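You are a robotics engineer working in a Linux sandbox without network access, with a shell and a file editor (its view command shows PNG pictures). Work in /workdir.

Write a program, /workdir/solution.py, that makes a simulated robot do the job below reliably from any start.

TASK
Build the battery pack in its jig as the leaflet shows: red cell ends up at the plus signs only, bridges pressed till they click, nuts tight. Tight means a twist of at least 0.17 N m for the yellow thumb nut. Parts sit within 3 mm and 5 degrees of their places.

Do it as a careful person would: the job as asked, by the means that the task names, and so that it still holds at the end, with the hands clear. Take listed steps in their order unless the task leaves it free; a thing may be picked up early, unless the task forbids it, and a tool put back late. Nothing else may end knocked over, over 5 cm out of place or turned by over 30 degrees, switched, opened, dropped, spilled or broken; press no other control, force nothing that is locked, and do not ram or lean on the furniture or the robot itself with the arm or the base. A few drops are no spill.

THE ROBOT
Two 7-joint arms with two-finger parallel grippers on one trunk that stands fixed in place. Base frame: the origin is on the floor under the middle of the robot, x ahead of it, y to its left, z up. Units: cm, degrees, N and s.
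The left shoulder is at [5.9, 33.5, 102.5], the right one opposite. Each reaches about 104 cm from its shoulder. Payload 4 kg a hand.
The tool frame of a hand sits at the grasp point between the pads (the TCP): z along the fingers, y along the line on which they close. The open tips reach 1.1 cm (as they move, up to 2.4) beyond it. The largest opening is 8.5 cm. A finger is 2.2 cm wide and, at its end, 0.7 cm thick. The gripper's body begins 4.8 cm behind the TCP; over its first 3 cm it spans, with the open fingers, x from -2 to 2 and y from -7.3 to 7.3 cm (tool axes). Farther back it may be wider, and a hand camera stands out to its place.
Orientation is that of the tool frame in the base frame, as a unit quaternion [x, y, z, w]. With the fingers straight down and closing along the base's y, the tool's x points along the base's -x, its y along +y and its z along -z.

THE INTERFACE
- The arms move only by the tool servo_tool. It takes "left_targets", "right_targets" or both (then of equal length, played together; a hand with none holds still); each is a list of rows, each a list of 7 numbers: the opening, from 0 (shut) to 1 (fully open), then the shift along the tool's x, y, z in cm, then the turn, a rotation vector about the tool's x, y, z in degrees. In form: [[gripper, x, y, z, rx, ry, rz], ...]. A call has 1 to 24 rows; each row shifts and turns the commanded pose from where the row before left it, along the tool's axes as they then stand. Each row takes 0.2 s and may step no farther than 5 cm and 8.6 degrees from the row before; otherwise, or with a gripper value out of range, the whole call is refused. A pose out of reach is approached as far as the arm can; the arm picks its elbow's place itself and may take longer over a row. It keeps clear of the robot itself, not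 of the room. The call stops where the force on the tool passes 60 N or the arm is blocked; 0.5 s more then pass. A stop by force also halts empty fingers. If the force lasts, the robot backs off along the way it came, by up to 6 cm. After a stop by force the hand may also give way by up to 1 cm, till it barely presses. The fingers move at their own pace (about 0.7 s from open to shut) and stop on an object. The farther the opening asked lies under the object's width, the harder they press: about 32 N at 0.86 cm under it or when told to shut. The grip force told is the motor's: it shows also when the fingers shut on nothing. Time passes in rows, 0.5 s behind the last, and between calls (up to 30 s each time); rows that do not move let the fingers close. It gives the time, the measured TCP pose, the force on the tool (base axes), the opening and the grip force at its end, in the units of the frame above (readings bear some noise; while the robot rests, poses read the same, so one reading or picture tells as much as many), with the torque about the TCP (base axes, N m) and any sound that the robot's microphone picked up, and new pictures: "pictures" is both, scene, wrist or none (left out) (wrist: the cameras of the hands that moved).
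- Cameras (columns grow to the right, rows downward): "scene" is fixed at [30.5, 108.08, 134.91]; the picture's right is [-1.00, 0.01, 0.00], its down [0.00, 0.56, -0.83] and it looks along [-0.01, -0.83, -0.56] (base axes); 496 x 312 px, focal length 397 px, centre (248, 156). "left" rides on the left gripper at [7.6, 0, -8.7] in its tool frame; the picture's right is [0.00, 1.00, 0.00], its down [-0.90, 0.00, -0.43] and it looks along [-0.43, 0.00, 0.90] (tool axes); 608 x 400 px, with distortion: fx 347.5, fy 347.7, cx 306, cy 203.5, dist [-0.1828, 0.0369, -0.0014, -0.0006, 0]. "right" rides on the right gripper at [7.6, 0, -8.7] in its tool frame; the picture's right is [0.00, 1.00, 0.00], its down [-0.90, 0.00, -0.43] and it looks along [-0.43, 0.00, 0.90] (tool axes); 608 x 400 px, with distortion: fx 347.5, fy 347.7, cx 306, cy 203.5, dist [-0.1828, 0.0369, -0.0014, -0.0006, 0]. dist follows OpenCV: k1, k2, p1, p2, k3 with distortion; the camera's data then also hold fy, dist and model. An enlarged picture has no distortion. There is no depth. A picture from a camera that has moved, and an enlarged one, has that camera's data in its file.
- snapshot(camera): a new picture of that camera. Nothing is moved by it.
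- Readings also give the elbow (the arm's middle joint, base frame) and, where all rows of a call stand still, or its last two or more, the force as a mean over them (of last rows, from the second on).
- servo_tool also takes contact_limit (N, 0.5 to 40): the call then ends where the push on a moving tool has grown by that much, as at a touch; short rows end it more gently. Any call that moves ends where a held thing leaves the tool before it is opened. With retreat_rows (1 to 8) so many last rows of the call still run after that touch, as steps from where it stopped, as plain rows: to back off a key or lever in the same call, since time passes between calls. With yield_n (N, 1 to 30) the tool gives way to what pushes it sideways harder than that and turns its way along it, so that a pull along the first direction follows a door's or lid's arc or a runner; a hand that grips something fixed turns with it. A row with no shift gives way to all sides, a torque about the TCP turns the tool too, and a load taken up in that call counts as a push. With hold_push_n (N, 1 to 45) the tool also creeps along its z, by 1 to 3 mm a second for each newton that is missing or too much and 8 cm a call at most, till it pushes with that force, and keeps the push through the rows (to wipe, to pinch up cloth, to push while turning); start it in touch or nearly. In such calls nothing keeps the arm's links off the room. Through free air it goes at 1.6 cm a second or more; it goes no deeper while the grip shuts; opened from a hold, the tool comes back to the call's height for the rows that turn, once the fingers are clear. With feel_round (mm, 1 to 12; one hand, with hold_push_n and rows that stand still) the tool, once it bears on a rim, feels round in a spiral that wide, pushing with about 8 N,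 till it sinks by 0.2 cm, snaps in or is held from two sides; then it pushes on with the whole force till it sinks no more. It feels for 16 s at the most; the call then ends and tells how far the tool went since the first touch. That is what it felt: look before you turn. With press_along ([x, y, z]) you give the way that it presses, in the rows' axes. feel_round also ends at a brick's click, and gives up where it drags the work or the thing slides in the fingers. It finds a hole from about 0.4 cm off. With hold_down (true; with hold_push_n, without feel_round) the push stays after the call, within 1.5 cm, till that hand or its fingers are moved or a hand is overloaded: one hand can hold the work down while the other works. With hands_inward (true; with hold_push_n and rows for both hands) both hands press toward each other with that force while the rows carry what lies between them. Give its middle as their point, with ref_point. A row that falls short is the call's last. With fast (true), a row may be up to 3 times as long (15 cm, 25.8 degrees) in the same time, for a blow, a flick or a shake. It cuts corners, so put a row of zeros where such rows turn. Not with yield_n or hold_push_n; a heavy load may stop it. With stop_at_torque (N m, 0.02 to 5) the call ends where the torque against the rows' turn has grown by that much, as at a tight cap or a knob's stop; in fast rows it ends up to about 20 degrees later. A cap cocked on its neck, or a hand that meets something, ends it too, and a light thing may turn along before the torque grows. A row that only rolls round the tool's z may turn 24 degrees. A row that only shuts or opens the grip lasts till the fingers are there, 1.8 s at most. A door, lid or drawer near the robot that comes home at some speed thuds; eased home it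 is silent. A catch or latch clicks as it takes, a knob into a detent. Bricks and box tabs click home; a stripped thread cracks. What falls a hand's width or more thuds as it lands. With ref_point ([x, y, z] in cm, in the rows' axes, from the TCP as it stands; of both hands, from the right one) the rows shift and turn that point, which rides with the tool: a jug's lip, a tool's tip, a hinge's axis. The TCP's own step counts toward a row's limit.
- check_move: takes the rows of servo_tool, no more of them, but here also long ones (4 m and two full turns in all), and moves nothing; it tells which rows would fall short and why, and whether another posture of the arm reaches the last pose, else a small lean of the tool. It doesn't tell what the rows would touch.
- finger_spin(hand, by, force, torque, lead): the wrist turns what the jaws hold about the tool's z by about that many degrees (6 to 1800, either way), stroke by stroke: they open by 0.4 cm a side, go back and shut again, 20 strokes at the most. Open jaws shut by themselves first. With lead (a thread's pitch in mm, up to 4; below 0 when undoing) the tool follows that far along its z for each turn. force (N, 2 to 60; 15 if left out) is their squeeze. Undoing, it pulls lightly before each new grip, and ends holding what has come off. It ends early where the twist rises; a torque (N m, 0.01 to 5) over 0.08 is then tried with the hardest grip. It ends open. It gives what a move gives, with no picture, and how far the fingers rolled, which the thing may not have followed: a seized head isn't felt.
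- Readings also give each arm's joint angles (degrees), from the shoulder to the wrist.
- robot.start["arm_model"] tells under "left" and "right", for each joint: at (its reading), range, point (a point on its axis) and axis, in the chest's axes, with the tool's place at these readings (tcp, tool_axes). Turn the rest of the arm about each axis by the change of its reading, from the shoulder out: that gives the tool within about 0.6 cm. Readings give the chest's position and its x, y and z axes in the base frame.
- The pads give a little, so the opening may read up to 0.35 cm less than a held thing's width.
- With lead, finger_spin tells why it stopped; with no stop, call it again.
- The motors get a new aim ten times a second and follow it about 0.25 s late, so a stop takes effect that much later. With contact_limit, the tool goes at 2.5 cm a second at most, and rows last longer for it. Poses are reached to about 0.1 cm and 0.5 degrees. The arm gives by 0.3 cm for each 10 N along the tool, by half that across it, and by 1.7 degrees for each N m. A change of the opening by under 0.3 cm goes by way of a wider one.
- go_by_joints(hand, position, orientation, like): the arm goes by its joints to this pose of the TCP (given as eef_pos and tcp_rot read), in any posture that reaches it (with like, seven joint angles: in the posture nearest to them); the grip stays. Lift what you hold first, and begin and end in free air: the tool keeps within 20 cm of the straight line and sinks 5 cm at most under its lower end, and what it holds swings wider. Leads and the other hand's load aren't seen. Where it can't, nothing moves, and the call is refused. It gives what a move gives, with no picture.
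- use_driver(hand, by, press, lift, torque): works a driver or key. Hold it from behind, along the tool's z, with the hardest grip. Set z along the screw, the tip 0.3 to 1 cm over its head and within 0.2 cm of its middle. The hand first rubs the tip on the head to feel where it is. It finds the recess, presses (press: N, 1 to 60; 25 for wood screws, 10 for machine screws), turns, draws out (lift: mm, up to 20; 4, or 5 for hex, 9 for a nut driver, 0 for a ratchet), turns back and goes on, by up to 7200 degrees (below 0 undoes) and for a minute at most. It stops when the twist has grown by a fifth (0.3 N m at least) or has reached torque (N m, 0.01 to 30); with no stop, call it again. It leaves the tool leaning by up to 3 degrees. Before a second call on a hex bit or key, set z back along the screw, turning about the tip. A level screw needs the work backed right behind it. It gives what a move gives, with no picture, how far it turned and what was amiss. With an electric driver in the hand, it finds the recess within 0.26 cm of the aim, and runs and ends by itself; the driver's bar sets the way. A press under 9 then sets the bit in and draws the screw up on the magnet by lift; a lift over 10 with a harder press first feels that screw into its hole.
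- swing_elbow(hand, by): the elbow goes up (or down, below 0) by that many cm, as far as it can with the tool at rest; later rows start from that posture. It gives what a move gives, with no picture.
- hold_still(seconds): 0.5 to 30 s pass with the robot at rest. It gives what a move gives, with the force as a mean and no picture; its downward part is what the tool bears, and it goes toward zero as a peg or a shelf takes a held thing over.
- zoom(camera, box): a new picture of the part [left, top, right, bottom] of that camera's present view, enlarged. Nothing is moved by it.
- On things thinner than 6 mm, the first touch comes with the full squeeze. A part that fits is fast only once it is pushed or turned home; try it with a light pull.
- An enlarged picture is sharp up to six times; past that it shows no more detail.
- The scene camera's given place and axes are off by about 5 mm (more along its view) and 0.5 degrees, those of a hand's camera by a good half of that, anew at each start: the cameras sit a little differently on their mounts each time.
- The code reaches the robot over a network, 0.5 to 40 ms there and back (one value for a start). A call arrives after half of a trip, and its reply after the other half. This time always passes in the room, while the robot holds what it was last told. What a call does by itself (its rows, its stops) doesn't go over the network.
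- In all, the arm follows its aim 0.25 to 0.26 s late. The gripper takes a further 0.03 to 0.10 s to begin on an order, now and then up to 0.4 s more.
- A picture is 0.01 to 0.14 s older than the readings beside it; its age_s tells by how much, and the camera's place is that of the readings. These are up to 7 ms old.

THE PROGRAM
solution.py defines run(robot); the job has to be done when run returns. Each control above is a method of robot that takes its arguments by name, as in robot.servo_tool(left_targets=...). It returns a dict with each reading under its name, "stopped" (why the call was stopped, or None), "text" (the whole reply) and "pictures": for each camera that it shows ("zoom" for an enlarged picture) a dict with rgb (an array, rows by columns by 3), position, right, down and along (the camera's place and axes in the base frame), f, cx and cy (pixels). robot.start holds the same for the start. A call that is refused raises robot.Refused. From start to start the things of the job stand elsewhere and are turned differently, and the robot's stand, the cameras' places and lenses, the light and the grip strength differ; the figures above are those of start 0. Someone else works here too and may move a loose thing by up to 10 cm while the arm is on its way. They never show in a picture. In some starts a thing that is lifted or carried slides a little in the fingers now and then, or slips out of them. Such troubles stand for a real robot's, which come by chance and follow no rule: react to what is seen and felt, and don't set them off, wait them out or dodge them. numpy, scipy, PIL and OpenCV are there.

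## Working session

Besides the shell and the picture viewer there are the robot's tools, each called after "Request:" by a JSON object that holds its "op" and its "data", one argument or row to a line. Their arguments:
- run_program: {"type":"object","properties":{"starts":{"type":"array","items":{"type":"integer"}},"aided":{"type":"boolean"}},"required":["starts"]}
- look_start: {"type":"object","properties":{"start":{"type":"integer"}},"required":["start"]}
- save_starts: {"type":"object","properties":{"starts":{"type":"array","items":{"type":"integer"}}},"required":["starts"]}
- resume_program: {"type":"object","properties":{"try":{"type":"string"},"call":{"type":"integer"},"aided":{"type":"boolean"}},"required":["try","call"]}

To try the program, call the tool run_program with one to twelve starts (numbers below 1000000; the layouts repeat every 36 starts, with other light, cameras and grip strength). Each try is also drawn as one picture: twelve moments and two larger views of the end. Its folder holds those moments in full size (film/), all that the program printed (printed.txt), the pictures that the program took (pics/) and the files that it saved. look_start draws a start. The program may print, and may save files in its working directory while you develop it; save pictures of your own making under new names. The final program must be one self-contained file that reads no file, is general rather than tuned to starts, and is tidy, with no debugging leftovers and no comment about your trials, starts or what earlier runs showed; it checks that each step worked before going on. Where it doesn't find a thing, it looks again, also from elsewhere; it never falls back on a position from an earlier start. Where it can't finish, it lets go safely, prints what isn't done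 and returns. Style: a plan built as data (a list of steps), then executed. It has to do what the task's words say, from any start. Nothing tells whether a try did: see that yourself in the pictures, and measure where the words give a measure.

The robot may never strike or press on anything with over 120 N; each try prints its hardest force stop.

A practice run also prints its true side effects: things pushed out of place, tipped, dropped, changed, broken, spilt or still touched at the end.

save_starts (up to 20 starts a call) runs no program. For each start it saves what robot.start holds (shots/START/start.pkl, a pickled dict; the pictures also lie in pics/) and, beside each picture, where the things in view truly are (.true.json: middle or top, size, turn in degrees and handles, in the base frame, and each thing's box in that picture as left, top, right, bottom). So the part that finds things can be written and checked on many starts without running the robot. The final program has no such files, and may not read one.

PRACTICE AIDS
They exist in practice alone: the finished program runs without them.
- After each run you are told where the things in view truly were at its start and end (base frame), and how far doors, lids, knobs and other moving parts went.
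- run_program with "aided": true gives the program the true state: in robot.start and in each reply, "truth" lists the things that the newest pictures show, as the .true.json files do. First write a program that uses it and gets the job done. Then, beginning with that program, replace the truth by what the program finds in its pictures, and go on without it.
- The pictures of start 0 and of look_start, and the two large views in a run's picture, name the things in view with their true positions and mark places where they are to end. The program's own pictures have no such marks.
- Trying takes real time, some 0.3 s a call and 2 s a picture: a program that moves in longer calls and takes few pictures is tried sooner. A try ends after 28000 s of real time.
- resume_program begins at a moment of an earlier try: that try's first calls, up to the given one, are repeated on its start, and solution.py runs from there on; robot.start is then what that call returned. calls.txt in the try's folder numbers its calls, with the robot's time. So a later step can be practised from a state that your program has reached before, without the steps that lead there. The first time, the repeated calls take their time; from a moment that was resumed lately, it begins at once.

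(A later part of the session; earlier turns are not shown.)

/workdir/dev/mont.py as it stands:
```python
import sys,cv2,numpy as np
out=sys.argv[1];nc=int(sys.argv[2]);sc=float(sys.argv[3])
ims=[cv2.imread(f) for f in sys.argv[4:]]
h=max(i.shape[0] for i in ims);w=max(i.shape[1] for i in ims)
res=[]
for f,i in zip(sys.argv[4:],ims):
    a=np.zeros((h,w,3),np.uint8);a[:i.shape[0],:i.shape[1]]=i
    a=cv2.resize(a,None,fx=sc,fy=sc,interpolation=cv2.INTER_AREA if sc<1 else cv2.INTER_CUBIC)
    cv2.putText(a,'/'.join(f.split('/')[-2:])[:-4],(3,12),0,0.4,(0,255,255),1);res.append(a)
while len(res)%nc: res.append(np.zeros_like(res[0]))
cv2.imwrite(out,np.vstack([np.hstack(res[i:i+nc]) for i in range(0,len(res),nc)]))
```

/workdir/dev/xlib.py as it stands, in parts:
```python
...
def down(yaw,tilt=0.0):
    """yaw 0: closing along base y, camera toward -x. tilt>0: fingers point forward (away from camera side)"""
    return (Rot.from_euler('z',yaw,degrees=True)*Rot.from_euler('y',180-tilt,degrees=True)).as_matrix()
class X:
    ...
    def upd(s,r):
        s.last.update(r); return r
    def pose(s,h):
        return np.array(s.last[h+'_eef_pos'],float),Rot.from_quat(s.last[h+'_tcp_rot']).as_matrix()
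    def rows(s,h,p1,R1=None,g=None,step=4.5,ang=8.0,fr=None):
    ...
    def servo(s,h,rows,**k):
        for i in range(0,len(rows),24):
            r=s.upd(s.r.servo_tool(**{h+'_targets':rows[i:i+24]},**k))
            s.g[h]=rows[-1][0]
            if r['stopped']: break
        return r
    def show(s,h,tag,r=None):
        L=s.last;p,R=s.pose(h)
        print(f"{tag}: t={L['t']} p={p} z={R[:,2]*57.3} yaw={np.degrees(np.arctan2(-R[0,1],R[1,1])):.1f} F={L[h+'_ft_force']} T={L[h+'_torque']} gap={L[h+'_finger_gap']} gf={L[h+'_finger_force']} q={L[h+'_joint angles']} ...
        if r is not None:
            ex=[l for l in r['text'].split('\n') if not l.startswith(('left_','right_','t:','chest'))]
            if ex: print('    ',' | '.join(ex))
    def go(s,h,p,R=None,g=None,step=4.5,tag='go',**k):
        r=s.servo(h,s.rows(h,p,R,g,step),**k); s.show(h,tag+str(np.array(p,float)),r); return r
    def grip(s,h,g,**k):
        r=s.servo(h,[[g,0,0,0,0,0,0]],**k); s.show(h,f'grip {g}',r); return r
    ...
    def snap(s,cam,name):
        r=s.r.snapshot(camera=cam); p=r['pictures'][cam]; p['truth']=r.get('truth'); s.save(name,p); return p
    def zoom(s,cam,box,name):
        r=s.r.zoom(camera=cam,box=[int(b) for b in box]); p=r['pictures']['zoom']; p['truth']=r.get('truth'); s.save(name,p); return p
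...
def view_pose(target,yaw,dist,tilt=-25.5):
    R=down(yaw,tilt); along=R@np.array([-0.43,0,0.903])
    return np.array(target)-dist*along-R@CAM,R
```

View /workdir/m.png

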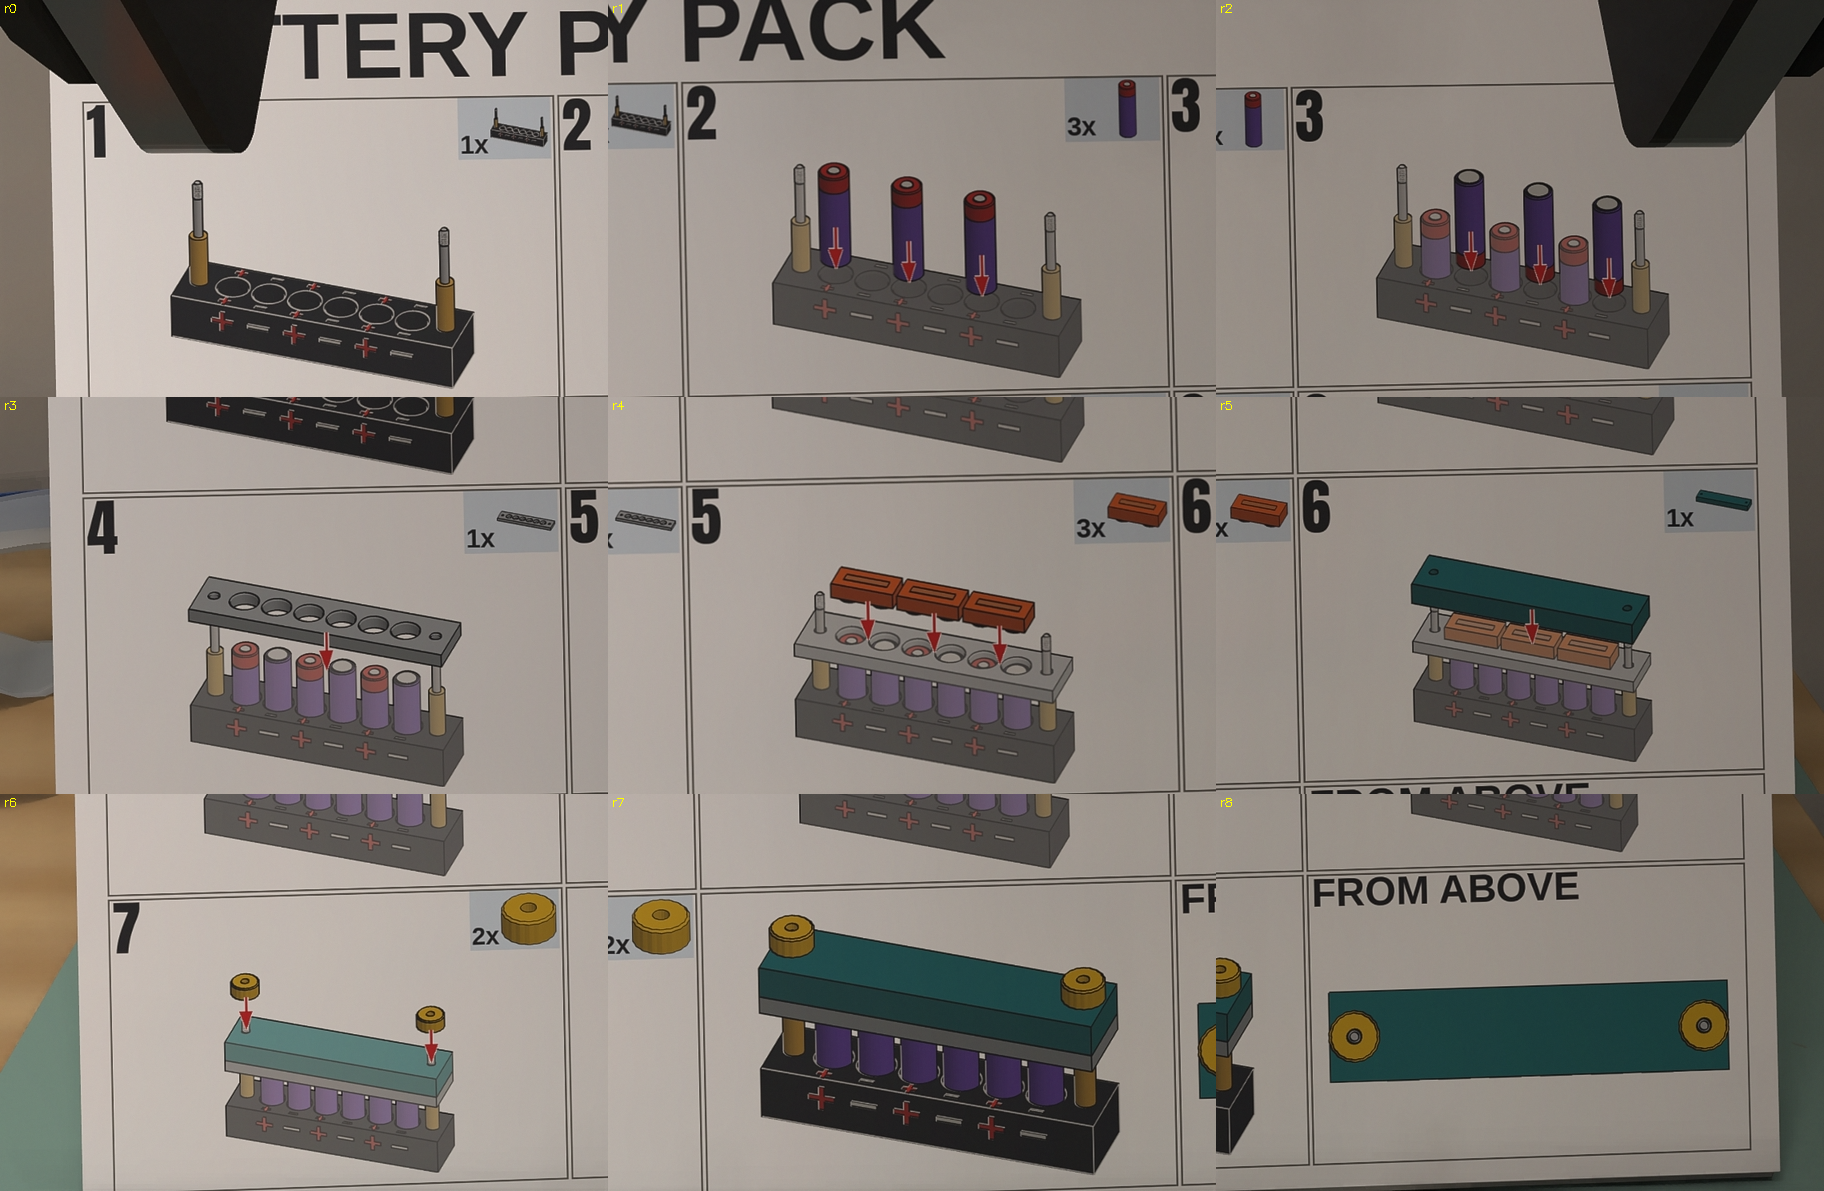

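```bash
cd /workdir; cat > dev/truth.py <<'E'
import json,pickle,numpy as np
def things(s):
    names={}
    for c in ['scene','left','right']:
        for x in json.load(open(f'/workdir/shots/{s%36}/pics/000_{c}.true.json'))['things']:
            names[(x['name'],tuple(x['centre']))]=x
    return list(names.values())
def start(s): return pickle.load(open(f'/workdir/shots/{s}/start.pkl','rb'))
E
cat > reach.py <<'E'
import sys; sys.path.insert(0,'dev')
from truth import *
L=np.array([5.9,33.5]);R=np.array([5.9,-33.5])
def f(p): return f"{np.linalg.norm(p[:2]-L):.0f}/{np.linalg.norm(p[:2]-R):.0f}"
for s in range(36):
    T=things(s); b=[t for t in T if t['name']=='pack base'][0]; a=np.radians(b['yaw']);u=np.array([np.cos(a),np.sin(a)]);c=np.array(b['centre'][:2])
    g=lambda n:' '.join(f(np.array(t['centre'])) for t in T if t['name']==n)
    cs=[np.array(t['centre']) for t in T if t['name']=='purple cell']
    print(s,'posts',f(c-8*u),f(c+8*u),'| cell max L',f"{max(np.linalg.norm(p[:2]-L) for p in cs):.0f}",'| br',g('link bridge'),'| nut',g('yellow thumb nut'))
E
python3 reach.py
cat > solution.py <<'E'
import sys; sys.path.insert(0,'/workdir/dev')
from xlib import *
def run(robot):
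    x=X(robot)
    T=robot.start['truth']
    def C(n,i=0): return np.array([t['centre'] for t in T if t['name']==n][i])
    x.go('right',[40,-40,108]); 
    for nm,c,box,til in [('cell',C('purple cell',2),100,30),('rack',C('purple cell',5),60,10),('bridge',C('link bridge',1),130,35),('nut',C('yellow thumb nut',1),150,10),('hood',C('pack hood'),50,10),('spacer',C('cell spacer'),50,10)]:
        p,R=view_pose(c,0,34,tilt=til)
        x.servo('left',x.rows('left',p,R))
        w=(200-box)*0.8;x.zoom('left',[306-w*1.5,203-w,306+w*1.5,203+w],nm)
    # hands look at each other
    x.go('left',[45,25,112],down(0))
    x.go('right',[45,-12,100],down(0))
    x.go('left',[45,18,112],down(-90,55))
    x.snap('left','hand_a')
    x.go('right',[45,-12,100],down(80))
    x.snap('left','hand_b')
    x.grip('right',0.25)
    x.snap('left','hand_c')
E
sed -i 's/print(f"{tag}: t=/if not getattr(s,"quiet",0): print(f"{tag}: t=/' dev/xlib.py
```

```text
0 posts 40/83 41/69 | cell max L 34 | br 39/89 45/98 51/102 | nut 42/62 48/61
1 posts 73/73 70/58 | cell max L 68 | br 80/86 75/86 88/96 | nut 67/48 74/52
2 posts 59/53 71/46 | cell max L 50 | br 43/64 65/59 60/69 | nut 82/44 71/57
3 posts 68/71 65/56 | cell max L 65 | br 77/93 69/85 79/76 | nut 66/48 74/49
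4 posts 73/73 70/58 | cell max L 68 | br 86/98 77/90 84/81 | nut 63/46 76/46
5 posts 73/73 70/58 | cell max L 68 | br 79/88 83/77 97/98 | nut 67/50 73/52
6 posts 67/66 65/51 | cell max L 62 | br 73/85 76/76 87/85 | nut 74/57 76/52
7 posts 62/67 71/59 | cell max L 58 | br 57/74 63/84 62/73 | nut 74/56 78/62
8 posts 78/74 75/60 | cell max L 72 | br 87/87 80/81 99/98 | nut 83/58 83/53
9 posts 40/83 41/69 | cell max L 34 | br 44/99 59/110 49/100 | nut 50/71 51/82
10 posts 40/83 41/69 | cell max L 41 | br 48/87 57/103 47/91 | nut 40/49 49/68
11 posts 53/59 63/50 | cell max L 47 | br 44/62 45/56 55/71 | nut 80/49 69/55
12 posts 68/71 65/56 | cell max L 67 | br 72/88 78/75 81/90 | nut 51/39 69/53
13 posts 68/71 65/56 | cell max L 63 | br 77/76 76/83 88/88 | nut 66/47 72/45
14 posts 71/63 70/49 | cell max L 63 | br 71/75 66/69 77/74 | nut 73/42 77/44
15 posts 59/53 71/46 | cell max L 57 | br 60/64 51/63 56/73 | nut 76/46 73/54
16 posts 68/71 65/56 | cell max L 63 | br 70/79 79/81 77/92 | nut 72/65 71/52
17 posts 68/71 65/56 | cell max L 63 | br 68/84 73/80 76/86 | nut 67/49 63/49
18 posts 70/76 66/61 | cell max L 66 | br 64/77 71/86 84/98 | nut 73/59 70/51
19 posts 68/71 65/56 | cell max L 71 | br 72/89 77/89 84/84 | nut 79/61 80/69
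20 posts 68/71 65/56 | cell max L 63 | br 64/73 71/80 81/85 | nut 68/42 73/47
21 posts 70/76 66/61 | cell max L 78 | br 72/88 67/81 79/90 | nut 61/51 66/47
22 posts 68/71 65/56 | cell max L 63 | br 66/79 77/80 83/95 | nut 73/61 68/51
23 posts 68/71 65/56 | cell max L 63 | br 77/91 71/80 83/90 | nut 62/45 72/44
24 posts 68/71 65/56 | cell max L 69 | br 70/84 80/81 83/91 | nut 67/49 79/49
25 posts 72/81 67/65 | cell max L 70 | br 74/92 88/105 93/96 | nut 73/58 75/70
26 posts 53/59 63/50 | cell max L 59 | br 39/69 49/69 60/74 | nut 74/46 73/52
27 posts 53/59 63/50 | cell max L 53 | br 48/64 59/66 49/74 | nut 72/57 81/57
28 posts 68/71 65/56 | cell max L 66 | br 71/84 75/83 85/87 | nut 73/60 64/48
29 posts 72/68 70/53 | cell max L 68 | br 71/83 79/87 88/91 | nut 67/40 80/67
30 posts 68/71 65/56 | cell max L 69 | br 69/89 81/84 73/79 | nut 66/47 74/55
31 posts 70/76 66/61 | cell max L 83 | br 78/90 70/95 74/84 | nut 76/70 76/60
32 posts 70/76 66/61 | cell max L 66 | br 69/84 76/85 84/86 | nut 62/46 55/43
33 posts 68/71 65/56 | cell max L 67 | br 70/85 81/84 85/93 | nut 62/45 62/39
34 posts 67/66 65/51 | cell max L 61 | br 64/74 73/87 75/66 | nut 61/39 78/53
35 posts 68/71 65/56 | cell max L 64 | br 75/82 69/82 82/91 | nut 75/60 65/49
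```

Request:
{"op": "run_program", "data": {
  "starts": [11],
  "aided": true
}}

```text
start 11: the program ran to its end; ended at 28 s after 21 calls; force stops 0; side effects: none; picture: runs/007_start11/film.png
truly, at the start (base frame, cm): purple cell middle [31.8, 20.7, 77.4], turned 110.0 degrees; purple cell middle [37.5, 19.0, 77.8], turned -90.0 degrees; purple cell middle [39.6, 0.2, 77.4], turned -151.0 degrees; purple cell middle [37.5, 13.4, 77.8], turned -90.0 degrees; purple cell middle [30.2, 14.5, 77.4], turned -122.0 degrees; purple cell middle [37.5, 10.6, 77.8], turned -90.0 degrees; cell spacer middle [33.6, -19.5, 74.7], turned 89.0 degrees; pack hood middle [40.7, -13.4, 75.1], turned 98.0 degrees; link bridge middle [45.3, 14.5, 74.9], turned -180.0 degrees; link bridge middle [43.0, 8.6, 74.9], turned -71.0 degrees; link bridge middle [57.9, 14.4, 74.9], turned -84.0 degrees; yellow thumb nut middle [54.4, -30.0, 74.9], turned -51.0 degrees; yellow thumb nut middle [57.4, -12.9, 74.9], turned -62.0 degrees; pack base middle [50.5, -3.5, 79.9], turned -90.0 degrees; leaflet middle [77.5, -2.5, 87.5], turned -88.0 degrees; amplifier board middle [59.9, 50.5, 77.3], turned -90.0 degrees
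truly, at the end (base frame, cm): purple cell middle [39.6, 0.2, 77.4], turned -151.0 degrees; purple cell middle [30.2, 14.5, 77.4], turned -122.0 degrees; purple cell middle [37.5, 10.6, 77.8], turned -90.0 degrees; cell spacer middle [33.6, -19.5, 74.7], turned 89.0 degrees; pack hood middle [40.7, -13.4, 75.1], turned 98.0 degrees; link bridge middle [45.3, 14.5, 74.9], turned -180.0 degrees; link bridge middle [43.0, 8.6, 74.9], turned -71.0 degrees; link bridge middle [57.9, 14.4, 74.9], turned -84.0 degrees; yellow thumb nut middle [54.4, -30.0, 74.9], turned -51.0 degrees; yellow thumb nut middle [57.4, -12.9, 74.9], turned -62.0 degrees; pack base middle [50.5, -3.5, 79.9], turned -90.0 degrees; leaflet middle [77.5, -2.5, 87.5], turned -88.0 degrees
go[ 40. -40. 108.]: t=1.7 p=[ 39.91 -40.01 107.98] z=[  0.11   0.11 -57.3 ] yaw=0.0 F=[0.4, 0.1, 0.7] T=[0.0, 0.0, -0.02] gap=8.51 gf=0.0 q=[-72.6, 23.6, -86.1, 93.5, 23.5, 85.1, 164.8] stop=None
     right joints allow a turn about the tool's z of: [360.0, -50.0]
go[ 45.  25. 112.]: t=16.7 p=[ 44.82  25.16 112.08] z=[ -0.11  -0.23 -57.3 ] yaw=-0.1 F=[-0.8, -0.1, 0.3] T=[0.0, 0.03, 0.0] gap=8.52 gf=0.1 q=[-25.4, 17.3, -51.2, 78.8, 13.2, 90.1, 155.7] stop=None
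     left joints allow a turn about the tool's z of: [60.0, -340.0]
go[ 45. -12. 100.]: t=19.4 p=[ 45.14 -12.    99.93] z=[  0.11   0.11 -57.3 ] yaw=0.0 F=[0.1, -0.2, 0.2] T=[-0.03, 0.01, 0.01] gap=8.51 gf=0.1 q=[-10.1, 34.1, -63.4, 88.2, 31.0, 76.9, 123.5] stop=None
     right joints allow a turn about the tool's z of: [330.0, -80.0]
go[ 45.  18. 112.]: t=22.8 p=[ 45.12  18.16 111.88] z=[  1.97 -45.99 -34.12] yaw=-86.3 F=[0.0, 0.0, -1.1] T=[0.05, -0.01, 0.03] gap=8.52 gf=0.1 q=[-17.7, 94.6, -171.7, 99.5, 74.3, 117.3, 175.0] stop=None
     left hand out of reach, approached as far as the arm can: row 13 (row 13: joint 6, 7 at its end (1 is at the shoulder); short by 0.3 cm and 4.0 degrees) | left joints allow a turn about the tool's z of: [0.0, -360.0]
go[ 45. -12. 100.]: t=26.4 p=[ 44.85 -11.97 100.06] z=[ -0.09  -0.07 -57.3 ] yaw=80.0 F=[0.1, 0.4, 0.0] T=[0.02, 0.02, -0.03] gap=8.51 gf=0.1 q=[-11.5, 63.8, -107.4, 88.2, 63.1, 106.5, 175.3] stop=None
     right joints allow a turn about the tool's z of: [360.0, 0.0]
grip 0.25: t=27.9 p=[ 44.85 -11.98 100.07] z=[ -0.09  -0.07 -57.3 ] yaw=79.9 F=[-0.2, 0.2, 0.5] T=[0.0, -0.02, 0.02] gap=2.13 gf=0.1 q=[-11.5, 63.8, -107.4, 88.2, 63.1, 106.5, 175.3] stop=None
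     right joints allow a turn about the tool's z of: [360.0, 0.0]
```

```bash
cd /workdir/runs/007_start11; python3 ../../dev/mont.py /workdir/m.png 3 1 cell.png rack.png bridge.png nut.png hood.png spacer.png hand_?.png
```

```text
(no output)
```

View /workdir/m.png

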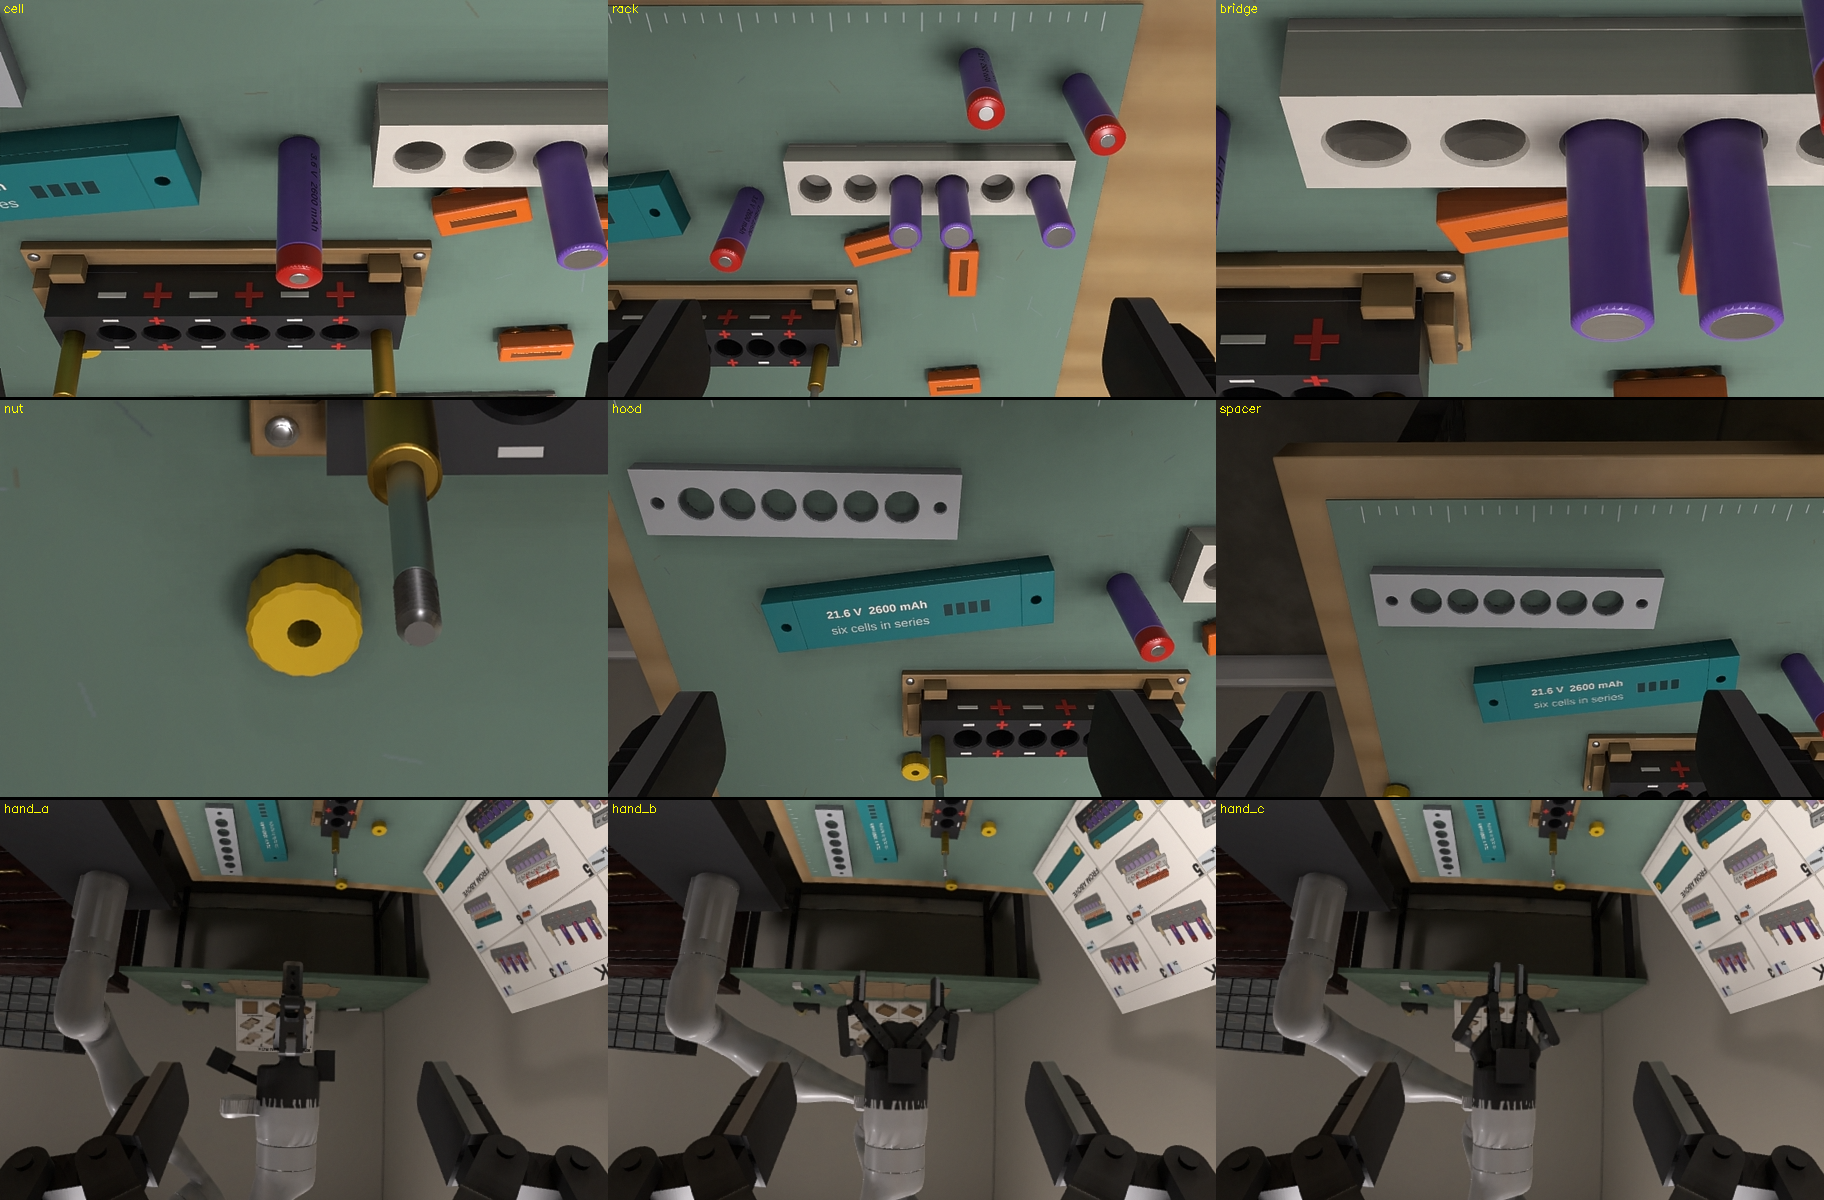

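```bash
cd /workdir; cat > dev/geo.py <<'E'
import numpy as np,cv2,pickle
np.set_printoptions(precision=2,suppress=True,linewidth=200)
def load(f): return pickle.load(open(f,'rb'))
def K(p): return np.array([[p['f'],0,p['cx']],[0,p.get('fy',p['f']),p['cy']],[0,0,1]])
def ray(p,uv):
    uv=np.array(uv,float).reshape(-1,1,2)
    n=cv2.undistortPoints(uv,K(p),np.array(p.get('dist',np.zeros(5)),float)).reshape(-1,2)
    return n[:,:1]*p['right']+n[:,1:]*p['down']+p['along']
def hit(p,uv,ax,val):
    d=ray(p,uv);t=(val-p['position'][ax])/d[:,ax]
    return p['position']+t[:,None]*d
E
cat > t.py <<'E'
import sys; sys.path.insert(0,'dev')
from geo import *
p=load('runs/007_start11/hand_a.pkl')
pts={'tip':(292,162),'cam1':(206,260),'cam2':(219,246),'cam3':(235,259),'cam4':(224,273),'box':(334,250),'box2':(334,280),'white':(220,298),'white2':(220,318),'bodyL':(257,268),'bodyR':(318,268),'kn':(280,222),'kn2':(306,222)}
for k,v in pts.items():
    P=hit(p,[v],1,-12)[0]; print(k,'tool x',round(45.14-P[0],1),'z',round(99.93-P[2],1))
for n,pts in (('b',{'tipL':(255,171),'tipR':(328,178),'wL':(231,245),'wR':(351,215),'wR2':(345,260),'bL':(257,272),'bR':(318,272)}),('c',{'tipL':(277,164),'tipR':(304,165),'wL':(236,238),'wR':(343,240),'mL':(255,200),'mR':(325,200)})):
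  p=load(f'runs/007_start11/hand_{n}.pkl')
  for k,v in pts.items():
    P=hit(p,[v],1,-12)[0]; print(n,k,'tool y',round((44.85-P[0])/0.985,1),'z',round(100.06-P[2],1))
p=load('runs/004_start11/base_topz.pkl'); print({k:v for k,v in p.items() if k not in('rgb','truth')})
for z in (77.3,77.8,78.3):
  print(z,hit(p,[(94,148),(519,148),(94,243),(170.5,158.5),(442,158.5),(442,232)],2,z)[:,:2].ravel())
print(hit(p,[(52,200),(559,200)],2,85.1))
a=cv2.imread('runs/007_start11/hand_a.png')[140:400,180:380];b=cv2.imread('runs/007_start11/hand_b.png')[140:400,200:400];c=cv2.imread('runs/007_start11/hand_c.png')[140:400,200:400]
im=cv2.resize(np.hstack([a,b,c]),None,fx=2.5,fy=2.5,interpolation=cv2.INTER_CUBIC)
cv2.imwrite('m.png',(255*(im/255.)**0.6).astype(np.uint8))
E
python3 t.py
```

```text
tip tool x 0.3 z 2.3
cam1 tool x 10.1 z -10.3
cam2 tool x 8.6 z -8.5
cam3 tool x 6.6 z -10.0
cam4 tool x 7.8 z -11.7
box tool x -5.2 z -8.5
box2 tool x -5.2 z -12.1
white tool x 8.1 z -14.6
white2 tool x 8.0 z -17.0
bodyL tool x 4.0 z -10.9
bodyR tool x -3.3 z -10.7
kn tool x 1.5 z -5.3
kn2 tool x -1.7 z -5.2
b tipL tool y 4.9 z 1.1
b tipR tool y -4.4 z 0.6
b wL tool y 7.3 z -8.2
b wR tool y -7.3 z -4.0
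b wR2 tool y -6.6 z -9.5
b bL tool y 4.0 z -11.2
b bR tool y -3.4 z -11.0
c tipL tool y 2.2 z 2.1
c tipR tool y -1.3 z 2.2
c wL tool y 6.7 z -7.3
c wR tool y -6.4 z -7.1
c mL tool y 4.7 z -2.6
c mR tool y -4.0 z -2.2
{'position': array([ 49.93,  -3.65, 105.36]), 'right': array([-0.,  1., -0.]), 'down': array([1.  , 0.  , 0.04]), 'along': array([ 0.04, -0.  , -1.  ]), 'f': 653.1, 'cx': 303.6, 'cy': 204.9, 'age_s': 0.045}
77.3 [ 48.65 -12.72  48.64   5.49  52.73 -12.78  49.09  -9.45  49.09   2.2   52.25   2.22]
77.8 [ 48.67 -12.56  48.67   5.32  52.68 -12.62  49.11  -9.34  49.11   2.09  52.21   2.12]
78.3 [ 48.69 -12.4   48.69   5.16  52.63 -12.45  49.12  -9.24  49.12   1.99  52.17   2.01]
[[ 50.61 -11.53  85.1 ]
 [ 50.61   4.21  85.1 ]]
```

View /workdir/m.png

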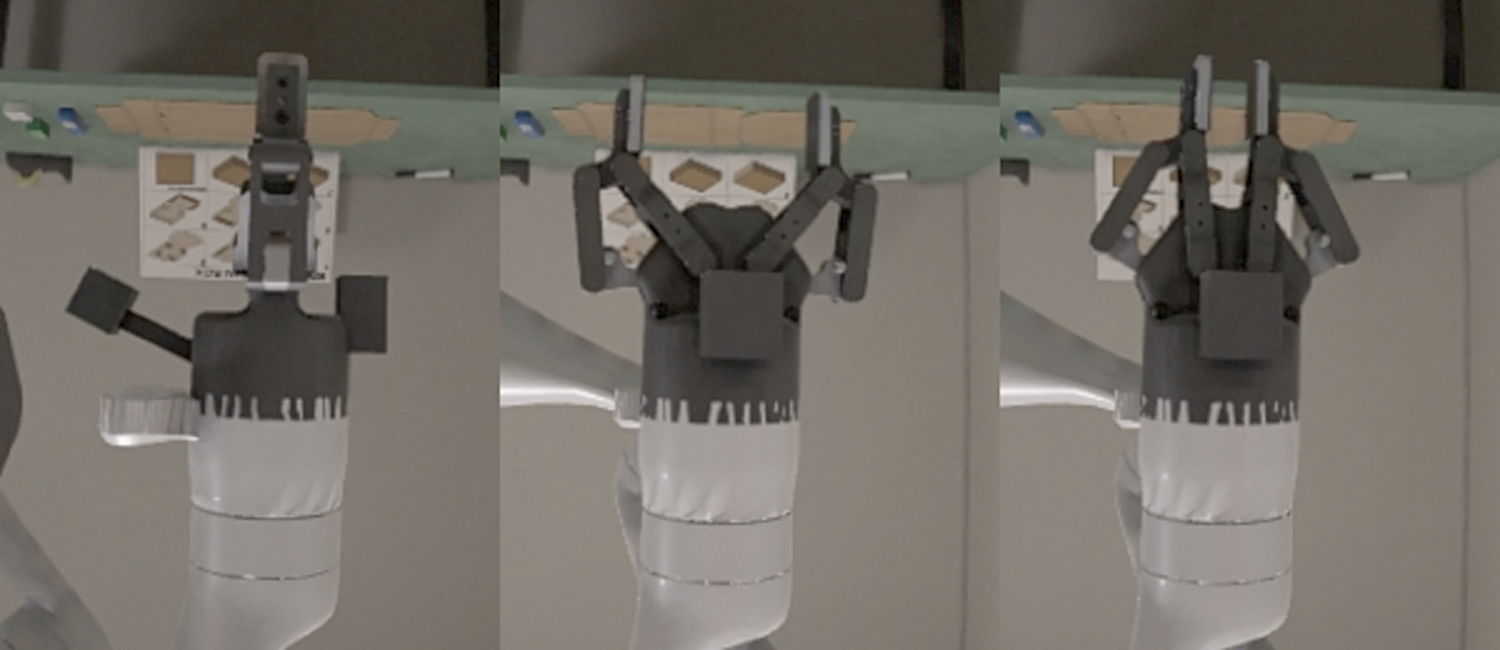

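```bash
cd /workdir
cat > solution.py <<'E'
import sys; sys.path.insert(0,'/workdir/dev')
from xlib import *
def run(robot):
    x=X(robot)
    T=robot.start['truth']
    def C(n,i=0): return np.array([t['centre'] for t in T if t['name']==n][i])
    def sh(tag):
        p,R=x.pose('left');L=x.last
        print(tag,L['t'],L['left_eef_pos'],L['left_tcp_rot'],L['left_ft_force'],L['left_finger_gap'],L['left_finger_force'],L['stopped'])
    x.quiet=1
    x.go('right',[40,-40,108]); 
    c=C('purple cell',2);R=down(90)
    tgt=np.array([c[0],c[1],88])
    x.servo('left',x.rows('left',tgt,R,0.45)); sh('arr')
    x.upd(robot.hold_still(seconds=1)); sh('hold')
    x.servo('left',[[0.45,0,0,0,0,0,0]]); sh('zero')
    for i in range(3):
        x.servo('left',x.rows('left',tgt,R,0.45)); sh('corr')
    for i in range(3):
        x.servo('left',[[0.45,0.03,0,0,0,0,0]]); sh('x.03')
    tgt=np.array([c[0],c[1],81.0])
    x.servo('left',x.rows('left',tgt,R,0.45,step=2)); sh('down')
    x.servo('left',x.rows('left',tgt,R,0.45)); sh('corr')
    x.servo('left',[[0,0,0,0,0,0,0]]); sh('shut')
    x.servo('left',x.rows('left',tgt+[0,0,10],R)); sh('lift')
    x.snap('left','held')
    tgt=np.array([50.5,-3.5+5.75,91])
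    x.servo('left',x.rows('left',tgt,R)); sh('over')
    tgt[2]=85.5
    x.servo('left',x.rows('left',tgt,R)); sh('over')
    x.servo('left',x.rows('left',tgt,R)); sh('corr')
    x.snap('left','over')
    r=x.servo('left',[[0,0,0,0.3,0,0,0]]*16,contact_limit=5); sh('ins'); print(r['text'])
    x.snap('left','ins')
    r=x.servo('left',[[0,0,0,0,0,0,0]]*5,hold_push_n=15); sh('push'); print([l for l in r['text'].split('\n') if not l.startswith(('left_','right_','t:','chest'))])
    x.servo('left',[[0.45,0,0,0,0,0,0]]); sh('open')
    x.servo('left',x.rows('left',tgt+[0,0,5],R)); sh('up')
    p=x.snap('left','after'); print([t for t in p['truth'] if t['name']=='purple cell' and t['centre'][0]>45])
E
```

```text
(no output)
```

Request:
{"op": "run_program", "data": {
  "starts": [11],
  "aided": true
}}

```text
start 11: the program ran to its end; ended at 27 s after 25 calls; force stops 0; side effects: none; picture: runs/008_start11/film.png
truly, at the start (base frame, cm): purple cell middle [31.8, 20.7, 77.4], turned 110.0 degrees; purple cell middle [37.5, 19.0, 77.8], turned -90.0 degrees; purple cell middle [39.6, 0.2, 77.4], turned -151.0 degrees; purple cell middle [37.5, 13.4, 77.8], turned -90.0 degrees; purple cell middle [30.2, 14.5, 77.4], turned -122.0 degrees; purple cell middle [37.5, 10.6, 77.8], turned -90.0 degrees; cell spacer middle [33.6, -19.5, 74.7], turned 89.0 degrees; pack hood middle [40.7, -13.4, 75.1], turned 98.0 degrees; link bridge middle [45.3, 14.5, 74.9], turned -180.0 degrees; link bridge middle [43.0, 8.6, 74.9], turned -71.0 degrees; link bridge middle [57.9, 14.4, 74.9], turned -84.0 degrees; yellow thumb nut middle [54.4, -30.0, 74.9], turned -51.0 degrees; yellow thumb nut middle [57.4, -12.9, 74.9], turned -62.0 degrees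; pack base middle [50.5, -3.5, 79.9], turned -90.0 degrees; leaflet middle [77.5, -2.5, 87.5], turned -88.0 degrees; amplifier board middle [59.9, 50.5, 77.3], turned -90.0 degrees
truly, at the end (base frame, cm): purple cell middle [31.8, 20.7, 77.4], turned 110.0 degrees; purple cell middle [37.5, 19.0, 77.8], turned -90.0 degrees; purple cell middle [50.6, 2.3, 78.5], turned -151.0 degrees; purple cell middle [37.5, 13.4, 77.8], turned -90.0 degrees; purple cell middle [30.2, 14.5, 77.4], turned -122.0 degrees; purple cell middle [37.5, 10.6, 77.8], turned -90.0 degrees; cell spacer middle [33.6, -19.5, 74.7], turned 89.0 degrees; pack hood middle [40.7, -13.4, 75.1], turned 98.0 degrees; link bridge middle [45.3, 14.5, 74.9], turned -180.0 degrees; link bridge middle [43.0, 8.6, 74.9], turned -71.0 degrees; link bridge middle [57.9, 14.4, 74.9], turned -84.0 degrees; yellow thumb nut middle [54.4, -30.0, 74.9], turned -51.0 degrees; yellow thumb nut middle [57.4, -12.9, 74.9], turned -62.0 degrees; pack base middle [50.5, -3.5, 79.9], turned -90.0 degrees; leaflet middle [77.5, -2.5, 87.5], turned -88.0 degrees
1 None
x.03 10.5 [39.53, 0.12, 87.98] [0.707, -0.707, -0.001, -0.001] [-0.8, -0.2, 1.3] 3.83 0.1 None
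x.03 11.2 [39.61, 0.09, 88.06] [0.707, -0.707, -0.001, -0.001] [0.3, 0.4, 0.0] 3.83 0.0 None
down 12.7 [39.65, 0.07, 80.92] [0.707, -0.707, 0.003, 0.001] [0.0, -0.1, -0.3] 3.83 0.0 None
corr 13.4 [39.61, 0.27, 81.04] [0.707, -0.707, -0.002, -0.001] [0.6, -0.8, -0.7] 3.83 0.1 None
shut 14.6 [39.61, 0.26, 81.04] [0.707, -0.707, -0.003, -0.001] [-0.1, -0.9, -0.4] 1.79 24.7 None
lift 15.7 [39.52, 0.29, 90.98] [-0.707, 0.707, -0.002, -0.001] [0.3, -0.1, -0.3] 1.79 25.0 None
over 17.1 [50.32, 2.27, 91.0] [0.707, -0.707, -0.001, -0.003] [0.0, -0.1, -0.6] 1.79 24.6 None
over 18.0 [50.65, 2.1, 85.5] [-0.707, 0.708, -0.003, -0.002] [-0.1, -0.6, -0.3] 1.79 25.0 None
corr 18.8 [50.44, 2.34, 85.5] [-0.707, 0.708, 0.003, 0.001] [-1.0, 0.3, -0.9] 1.79 24.6 None
ins 22.2 [50.57, 2.37, 82.12] [0.707, -0.707, -0.001, -0.001] [0.2, 1.1, 1.0] 1.79 24.7 stopped in row 14 (left hand): the force on the tool changed by as much as was asked; the commanded pose now lies on the row's line, as far along as the tool got
t: 22.2
left_eef_pos: [50.57, 2.37, 82.12]
left_tcp_rot: [0.707, -0.707, -0.001, -0.001]
left_ft_force: [0.2, 1.1, 1.0]
left_torque: [0.02, -0.01, 0.02]
left_finger_gap: 1.79
left_finger_force: 24.7
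left_joint angles: [22.5, 46.7, -21.3, 83.2, 19.3, 53.9, 40.9]
left_elbow: [34.38, 22.07, 131.76]
right_eef_pos: [39.97, -39.97, 108.01]
right_tcp_rot: [0.0, 1.0, 0.0, 0.001]
right_ft_force: [-0.3, 0.0, 1.5]
right_torque: [-0.01, -0.04, 0.01]
right_finger_gap: 8.51
right_finger_force: 0.1
right_joint angles: [-72.3, 23.6, -85.9, 93.4, 23.6, 85.2, 164.7]
right_elbow: [10.07, -48.84, 141.48]
left joints allow a turn about the tool's z of: [160.0, -270.0]
chest position: [-0.01, 0.0, 102.5]
chest axes: [[1.0, 0.0, 0.0], [0.0, 1.0, 0.0], [0.0, 0.0, 1.0]]
stopped in row 14 (left hand): the force on the tool changed by as much as was asked; the commanded pose now lies on the row's line, as far along as the tool got
push 23.9 [50.59, 2.34, 82.1] [-0.707, 0.708, 0.0, 0.001] [-2.4, 1.8, 14.6] 1.79 24.2 None
["left joints allow a turn about the tool's z of: [160.0, -270.0]"]
open 25.7 [50.58, 2.35, 82.12] [-0.706, 0.708, -0.001, 0.002] [1.4, 0.0, 0.6] 3.78 0.1 None
up 26.6 [50.5, 2.25, 89.66] [0.707, -0.707, -0.003, 0.0] [-0.3, 0.6, 0.2] 3.78 0.0 None
[{'name': 'purple cell', 'centre': [50.6, 2.3, 78.5], 'size': [1.8, 1.8, 6.5], 'yaw': -151.0, 'tilt': 0, 'foot_top_z': [75.3, 81.8]}]
```

```bash
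cd /workdir/runs/008_start11; head -24 printed.txt; python3 ../../dev/mont.py /workdir/m.png 2 1 held.png over.png ins.png after.png
```

```text
     right joints allow a turn about the tool's z of: [360.0, -50.0]
arr 4.7 [39.51, 0.33, 88.03] [-0.707, 0.707, 0.001, 0.001] [-0.9, -0.7, 0.0] 3.83 0.2 None
hold 6.2 [39.57, 0.33, 88.09] [-0.707, 0.707, 0.001, 0.001] [0.3, -1.1, 0.3] 3.83 0.0 None
zero 6.9 [39.57, 0.33, 88.09] [-0.707, 0.707, 0.001, 0.001] [0.4, -0.6, 0.6] 3.83 0.1 None
corr 7.7 [39.67, 0.15, 87.98] [0.707, -0.707, 0.001, 0.003] [-0.1, 0.7, -0.2] 3.83 0.1 None
corr 8.4 [39.56, 0.16, 87.98] [0.707, -0.707, -0.001, -0.001] [-0.2, 0.4, 0.3] 3.83 0.1 None
corr 9.1 [39.57, 0.21, 87.96] [0.707, -0.707, -0.001, -0.001] [-0.7, -0.7, 0.5] 3.83 0.2 None
x.03 9.8 [39.57, 0.21, 87.98] [0.707, -0.707, -0.001, -0.001] [-0.3, -0.1, -0.6] 3.83 0.1 None
x.03 10.5 [39.53, 0.12, 87.98] [0.707, -0.707, -0.001, -0.001] [-0.8, -0.2, 1.3] 3.83 0.1 None
x.03 11.2 [39.61, 0.09, 88.06] [0.707, -0.707, -0.001, -0.001] [0.3, 0.4, 0.0] 3.83 0.0 None
down 12.7 [39.65, 0.07, 80.92] [0.707, -0.707, 0.003, 0.001] [0.0, -0.1, -0.3] 3.83 0.0 None
corr 13.4 [39.61, 0.27, 81.04] [0.707, -0.707, -0.002, -0.001] [0.6, -0.8, -0.7] 3.83 0.1 None
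shut 14.6 [39.61, 0.26, 81.04] [0.707, -0.707, -0.003, -0.001] [-0.1, -0.9, -0.4] 1.79 24.7 None
lift 15.7 [39.52, 0.29, 90.98] [-0.707, 0.707, -0.002, -0.001] [0.3, -0.1, -0.3] 1.79 25.0 None
over 17.1 [50.32, 2.27, 91.0] [0.707, -0.707, -0.001, -0.003] [0.0, -0.1, -0.6] 1.79 24.6 None
over 18.0 [50.65, 2.1, 85.5] [-0.707, 0.708, -0.003, -0.002] [-0.1, -0.6, -0.3] 1.79 25.0 None
corr 18.8 [50.44, 2.34, 85.5] [-0.707, 0.708, 0.003, 0.001] [-1.0, 0.3, -0.9] 1.79 24.6 None
ins 22.2 [50.57, 2.37, 82.12] [0.707, -0.707, -0.001, -0.001] [0.2, 1.1, 1.0] 1.79 24.7 stopped in row 14 (left hand): the force on the tool changed by as much as was asked; the commanded pose now lies on the row's line, as far along as the tool got
t: 22.2
left_eef_pos: [50.57, 2.37, 82.12]
left_tcp_rot: [0.707, -0.707, -0.001, -0.001]
left_ft_force: [0.2, 1.1, 1.0]
left_torque: [0.02, -0.01, 0.02]
left_finger_gap: 1.79
```

View /workdir/m.png

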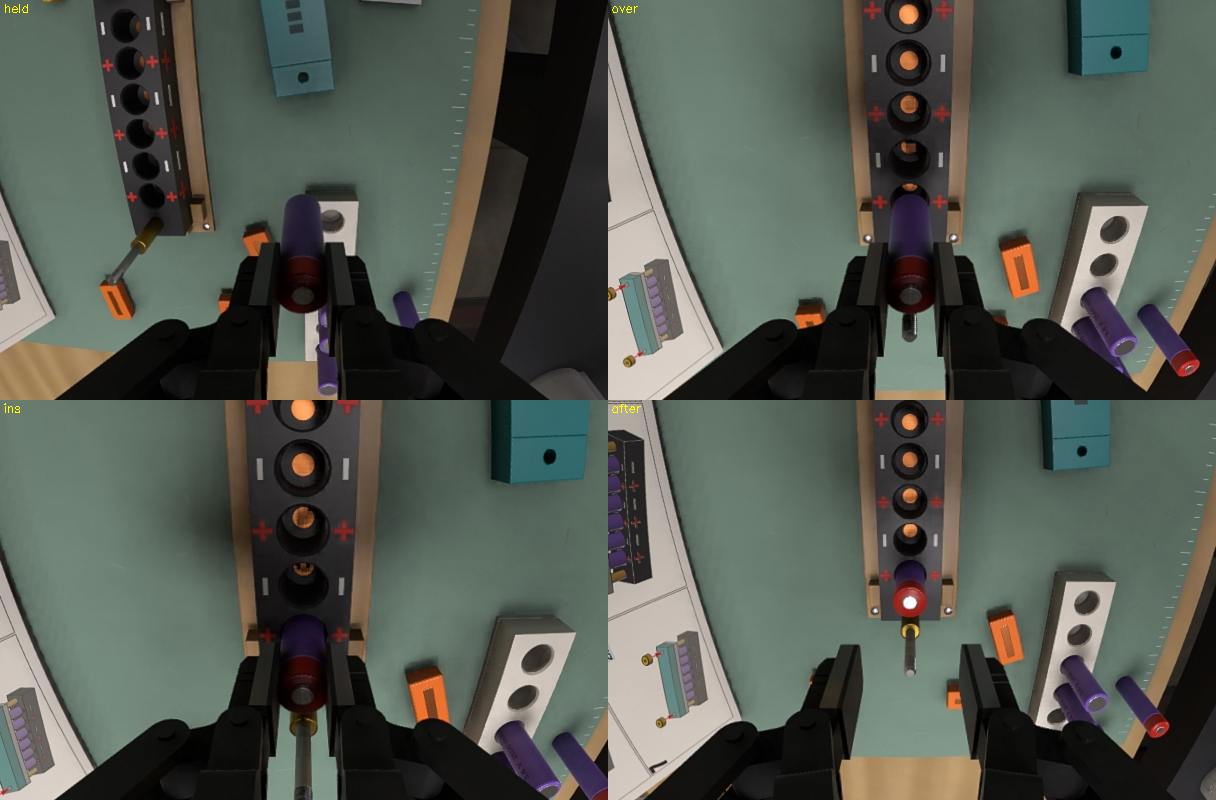

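```bash
cd /workdir; cat >> dev/xlib.py <<'E'
def extra(r):
    return ' | '.join(l for l in r['text'].split('\n') if not l.startswith(('left_','right_','t:','chest','left joints','right joints')))
class Y(X):
    def sh(s,h,tag,r=None):
        L=s.last;p,R=s.pose(h)
        print(tag,L['t'],L[h+'_eef_pos'],'F',L[h+'_ft_force'],'T',L[h+'_torque'],L[h+'_finger_gap'],L[h+'_finger_force'],extra(r)[:260] if r else '')
    def mv(s,h,p,R=None,g=None,step=4.5,**k):
        r=s.servo(h,s.rows(h,p,R,g,step),**k)
        if extra(r) and not k: s.sh(h,'!!',r)
        return r
    def fine(s,h,p,R,g=None):
        p=np.array(p,float)
        for dz in (1.2,0.6,0): s.mv(h,p+[0,0,dz],R,g)
    def pick(s,h,p,R,g,up):
        p=np.array(p,float)
        s.mv(h,[p[0],p[1],up],R,g); s.mv(h,p+[0,0,3],R); s.fine(h,p,R)
        r=s.servo(h,[[0,0,0,0,0,0,0]]); s.sh(h,'shut',r)
        s.mv(h,[p[0],p[1],up],R)
    def tr(s,cam,name,filt):
        p=s.snap(cam,name); print('   TRUTH',[(t['centre'],t['yaw'],t['tilt'],t['foot_top_z']) for t in p['truth'] if t['name']==filt and abs(t['centre'][0]-50.5)<2.5 and abs(t['centre'][1]+3.5)<10])
E
cat > solution.py <<'E'
import sys; sys.path.insert(0,'/workdir/dev')
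from xlib import *
def run(robot):
    x=Y(robot)
    T=robot.start['truth']
    def C(n,i=0): return np.array([t['centre'] for t in T if t['name']==n][i])
    def Yw(n,i=0): return [t['yaw'] for t in T if t['name']==n][i]
    x.mv('right',[40,-40,108]); h='left'; R=down(90); Z=[[0,0,0,0,0,0,0]]
    for ci,k in ((2,0),(4,2),(0,4),(1,1),(3,3),(5,5)):
        c=C('purple cell',ci)
        x.pick(h,[c[0],c[1],c[2]+3.6],R,0.42,93)
        t=np.array([50.5,-3.5+5.75-2.3*k,93]); x.mv(h,t,R); t[2]=85.2; x.fine(h,t,R)
        r=x.servo(h,[[0,0,0,0.3,0,0,0]]*16,contact_limit=5); x.sh(h,'ins')
        x.servo(h,[[0.4,0,0,0,0,0,0]]); t[2]=93; x.mv(h,t,R)
    x.tr(h,'cells','purple cell')
    c=C('cell spacer'); x.pick(h,[c[0],c[1],76.6],down(Yw('cell spacer')),0.68,92)
    x.snap(h,'sp_held')
    t=np.array([50.5,-3.5,92]); x.mv(h,t,R); t[2]=88; x.fine(h,t,R); x.snap(h,'sp_over')
    r=x.servo(h,[[0,0,0,0.3,0,0,0]]*24,contact_limit=5); x.sh(h,'ins',r); x.tr(h,'sp_in','cell spacer')
    r=x.servo(h,Z*3,hold_push_n=12,feel_round=3); x.sh(h,'feel',r); x.tr(h,'sp_in2','cell spacer')
    x.servo(h,[[0.68,0,0,0,0,0,0]]); t[2]=93; x.mv(h,t,R); x.tr(h,'sp_after','cell spacer')
E
```

```text
(no output)
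```

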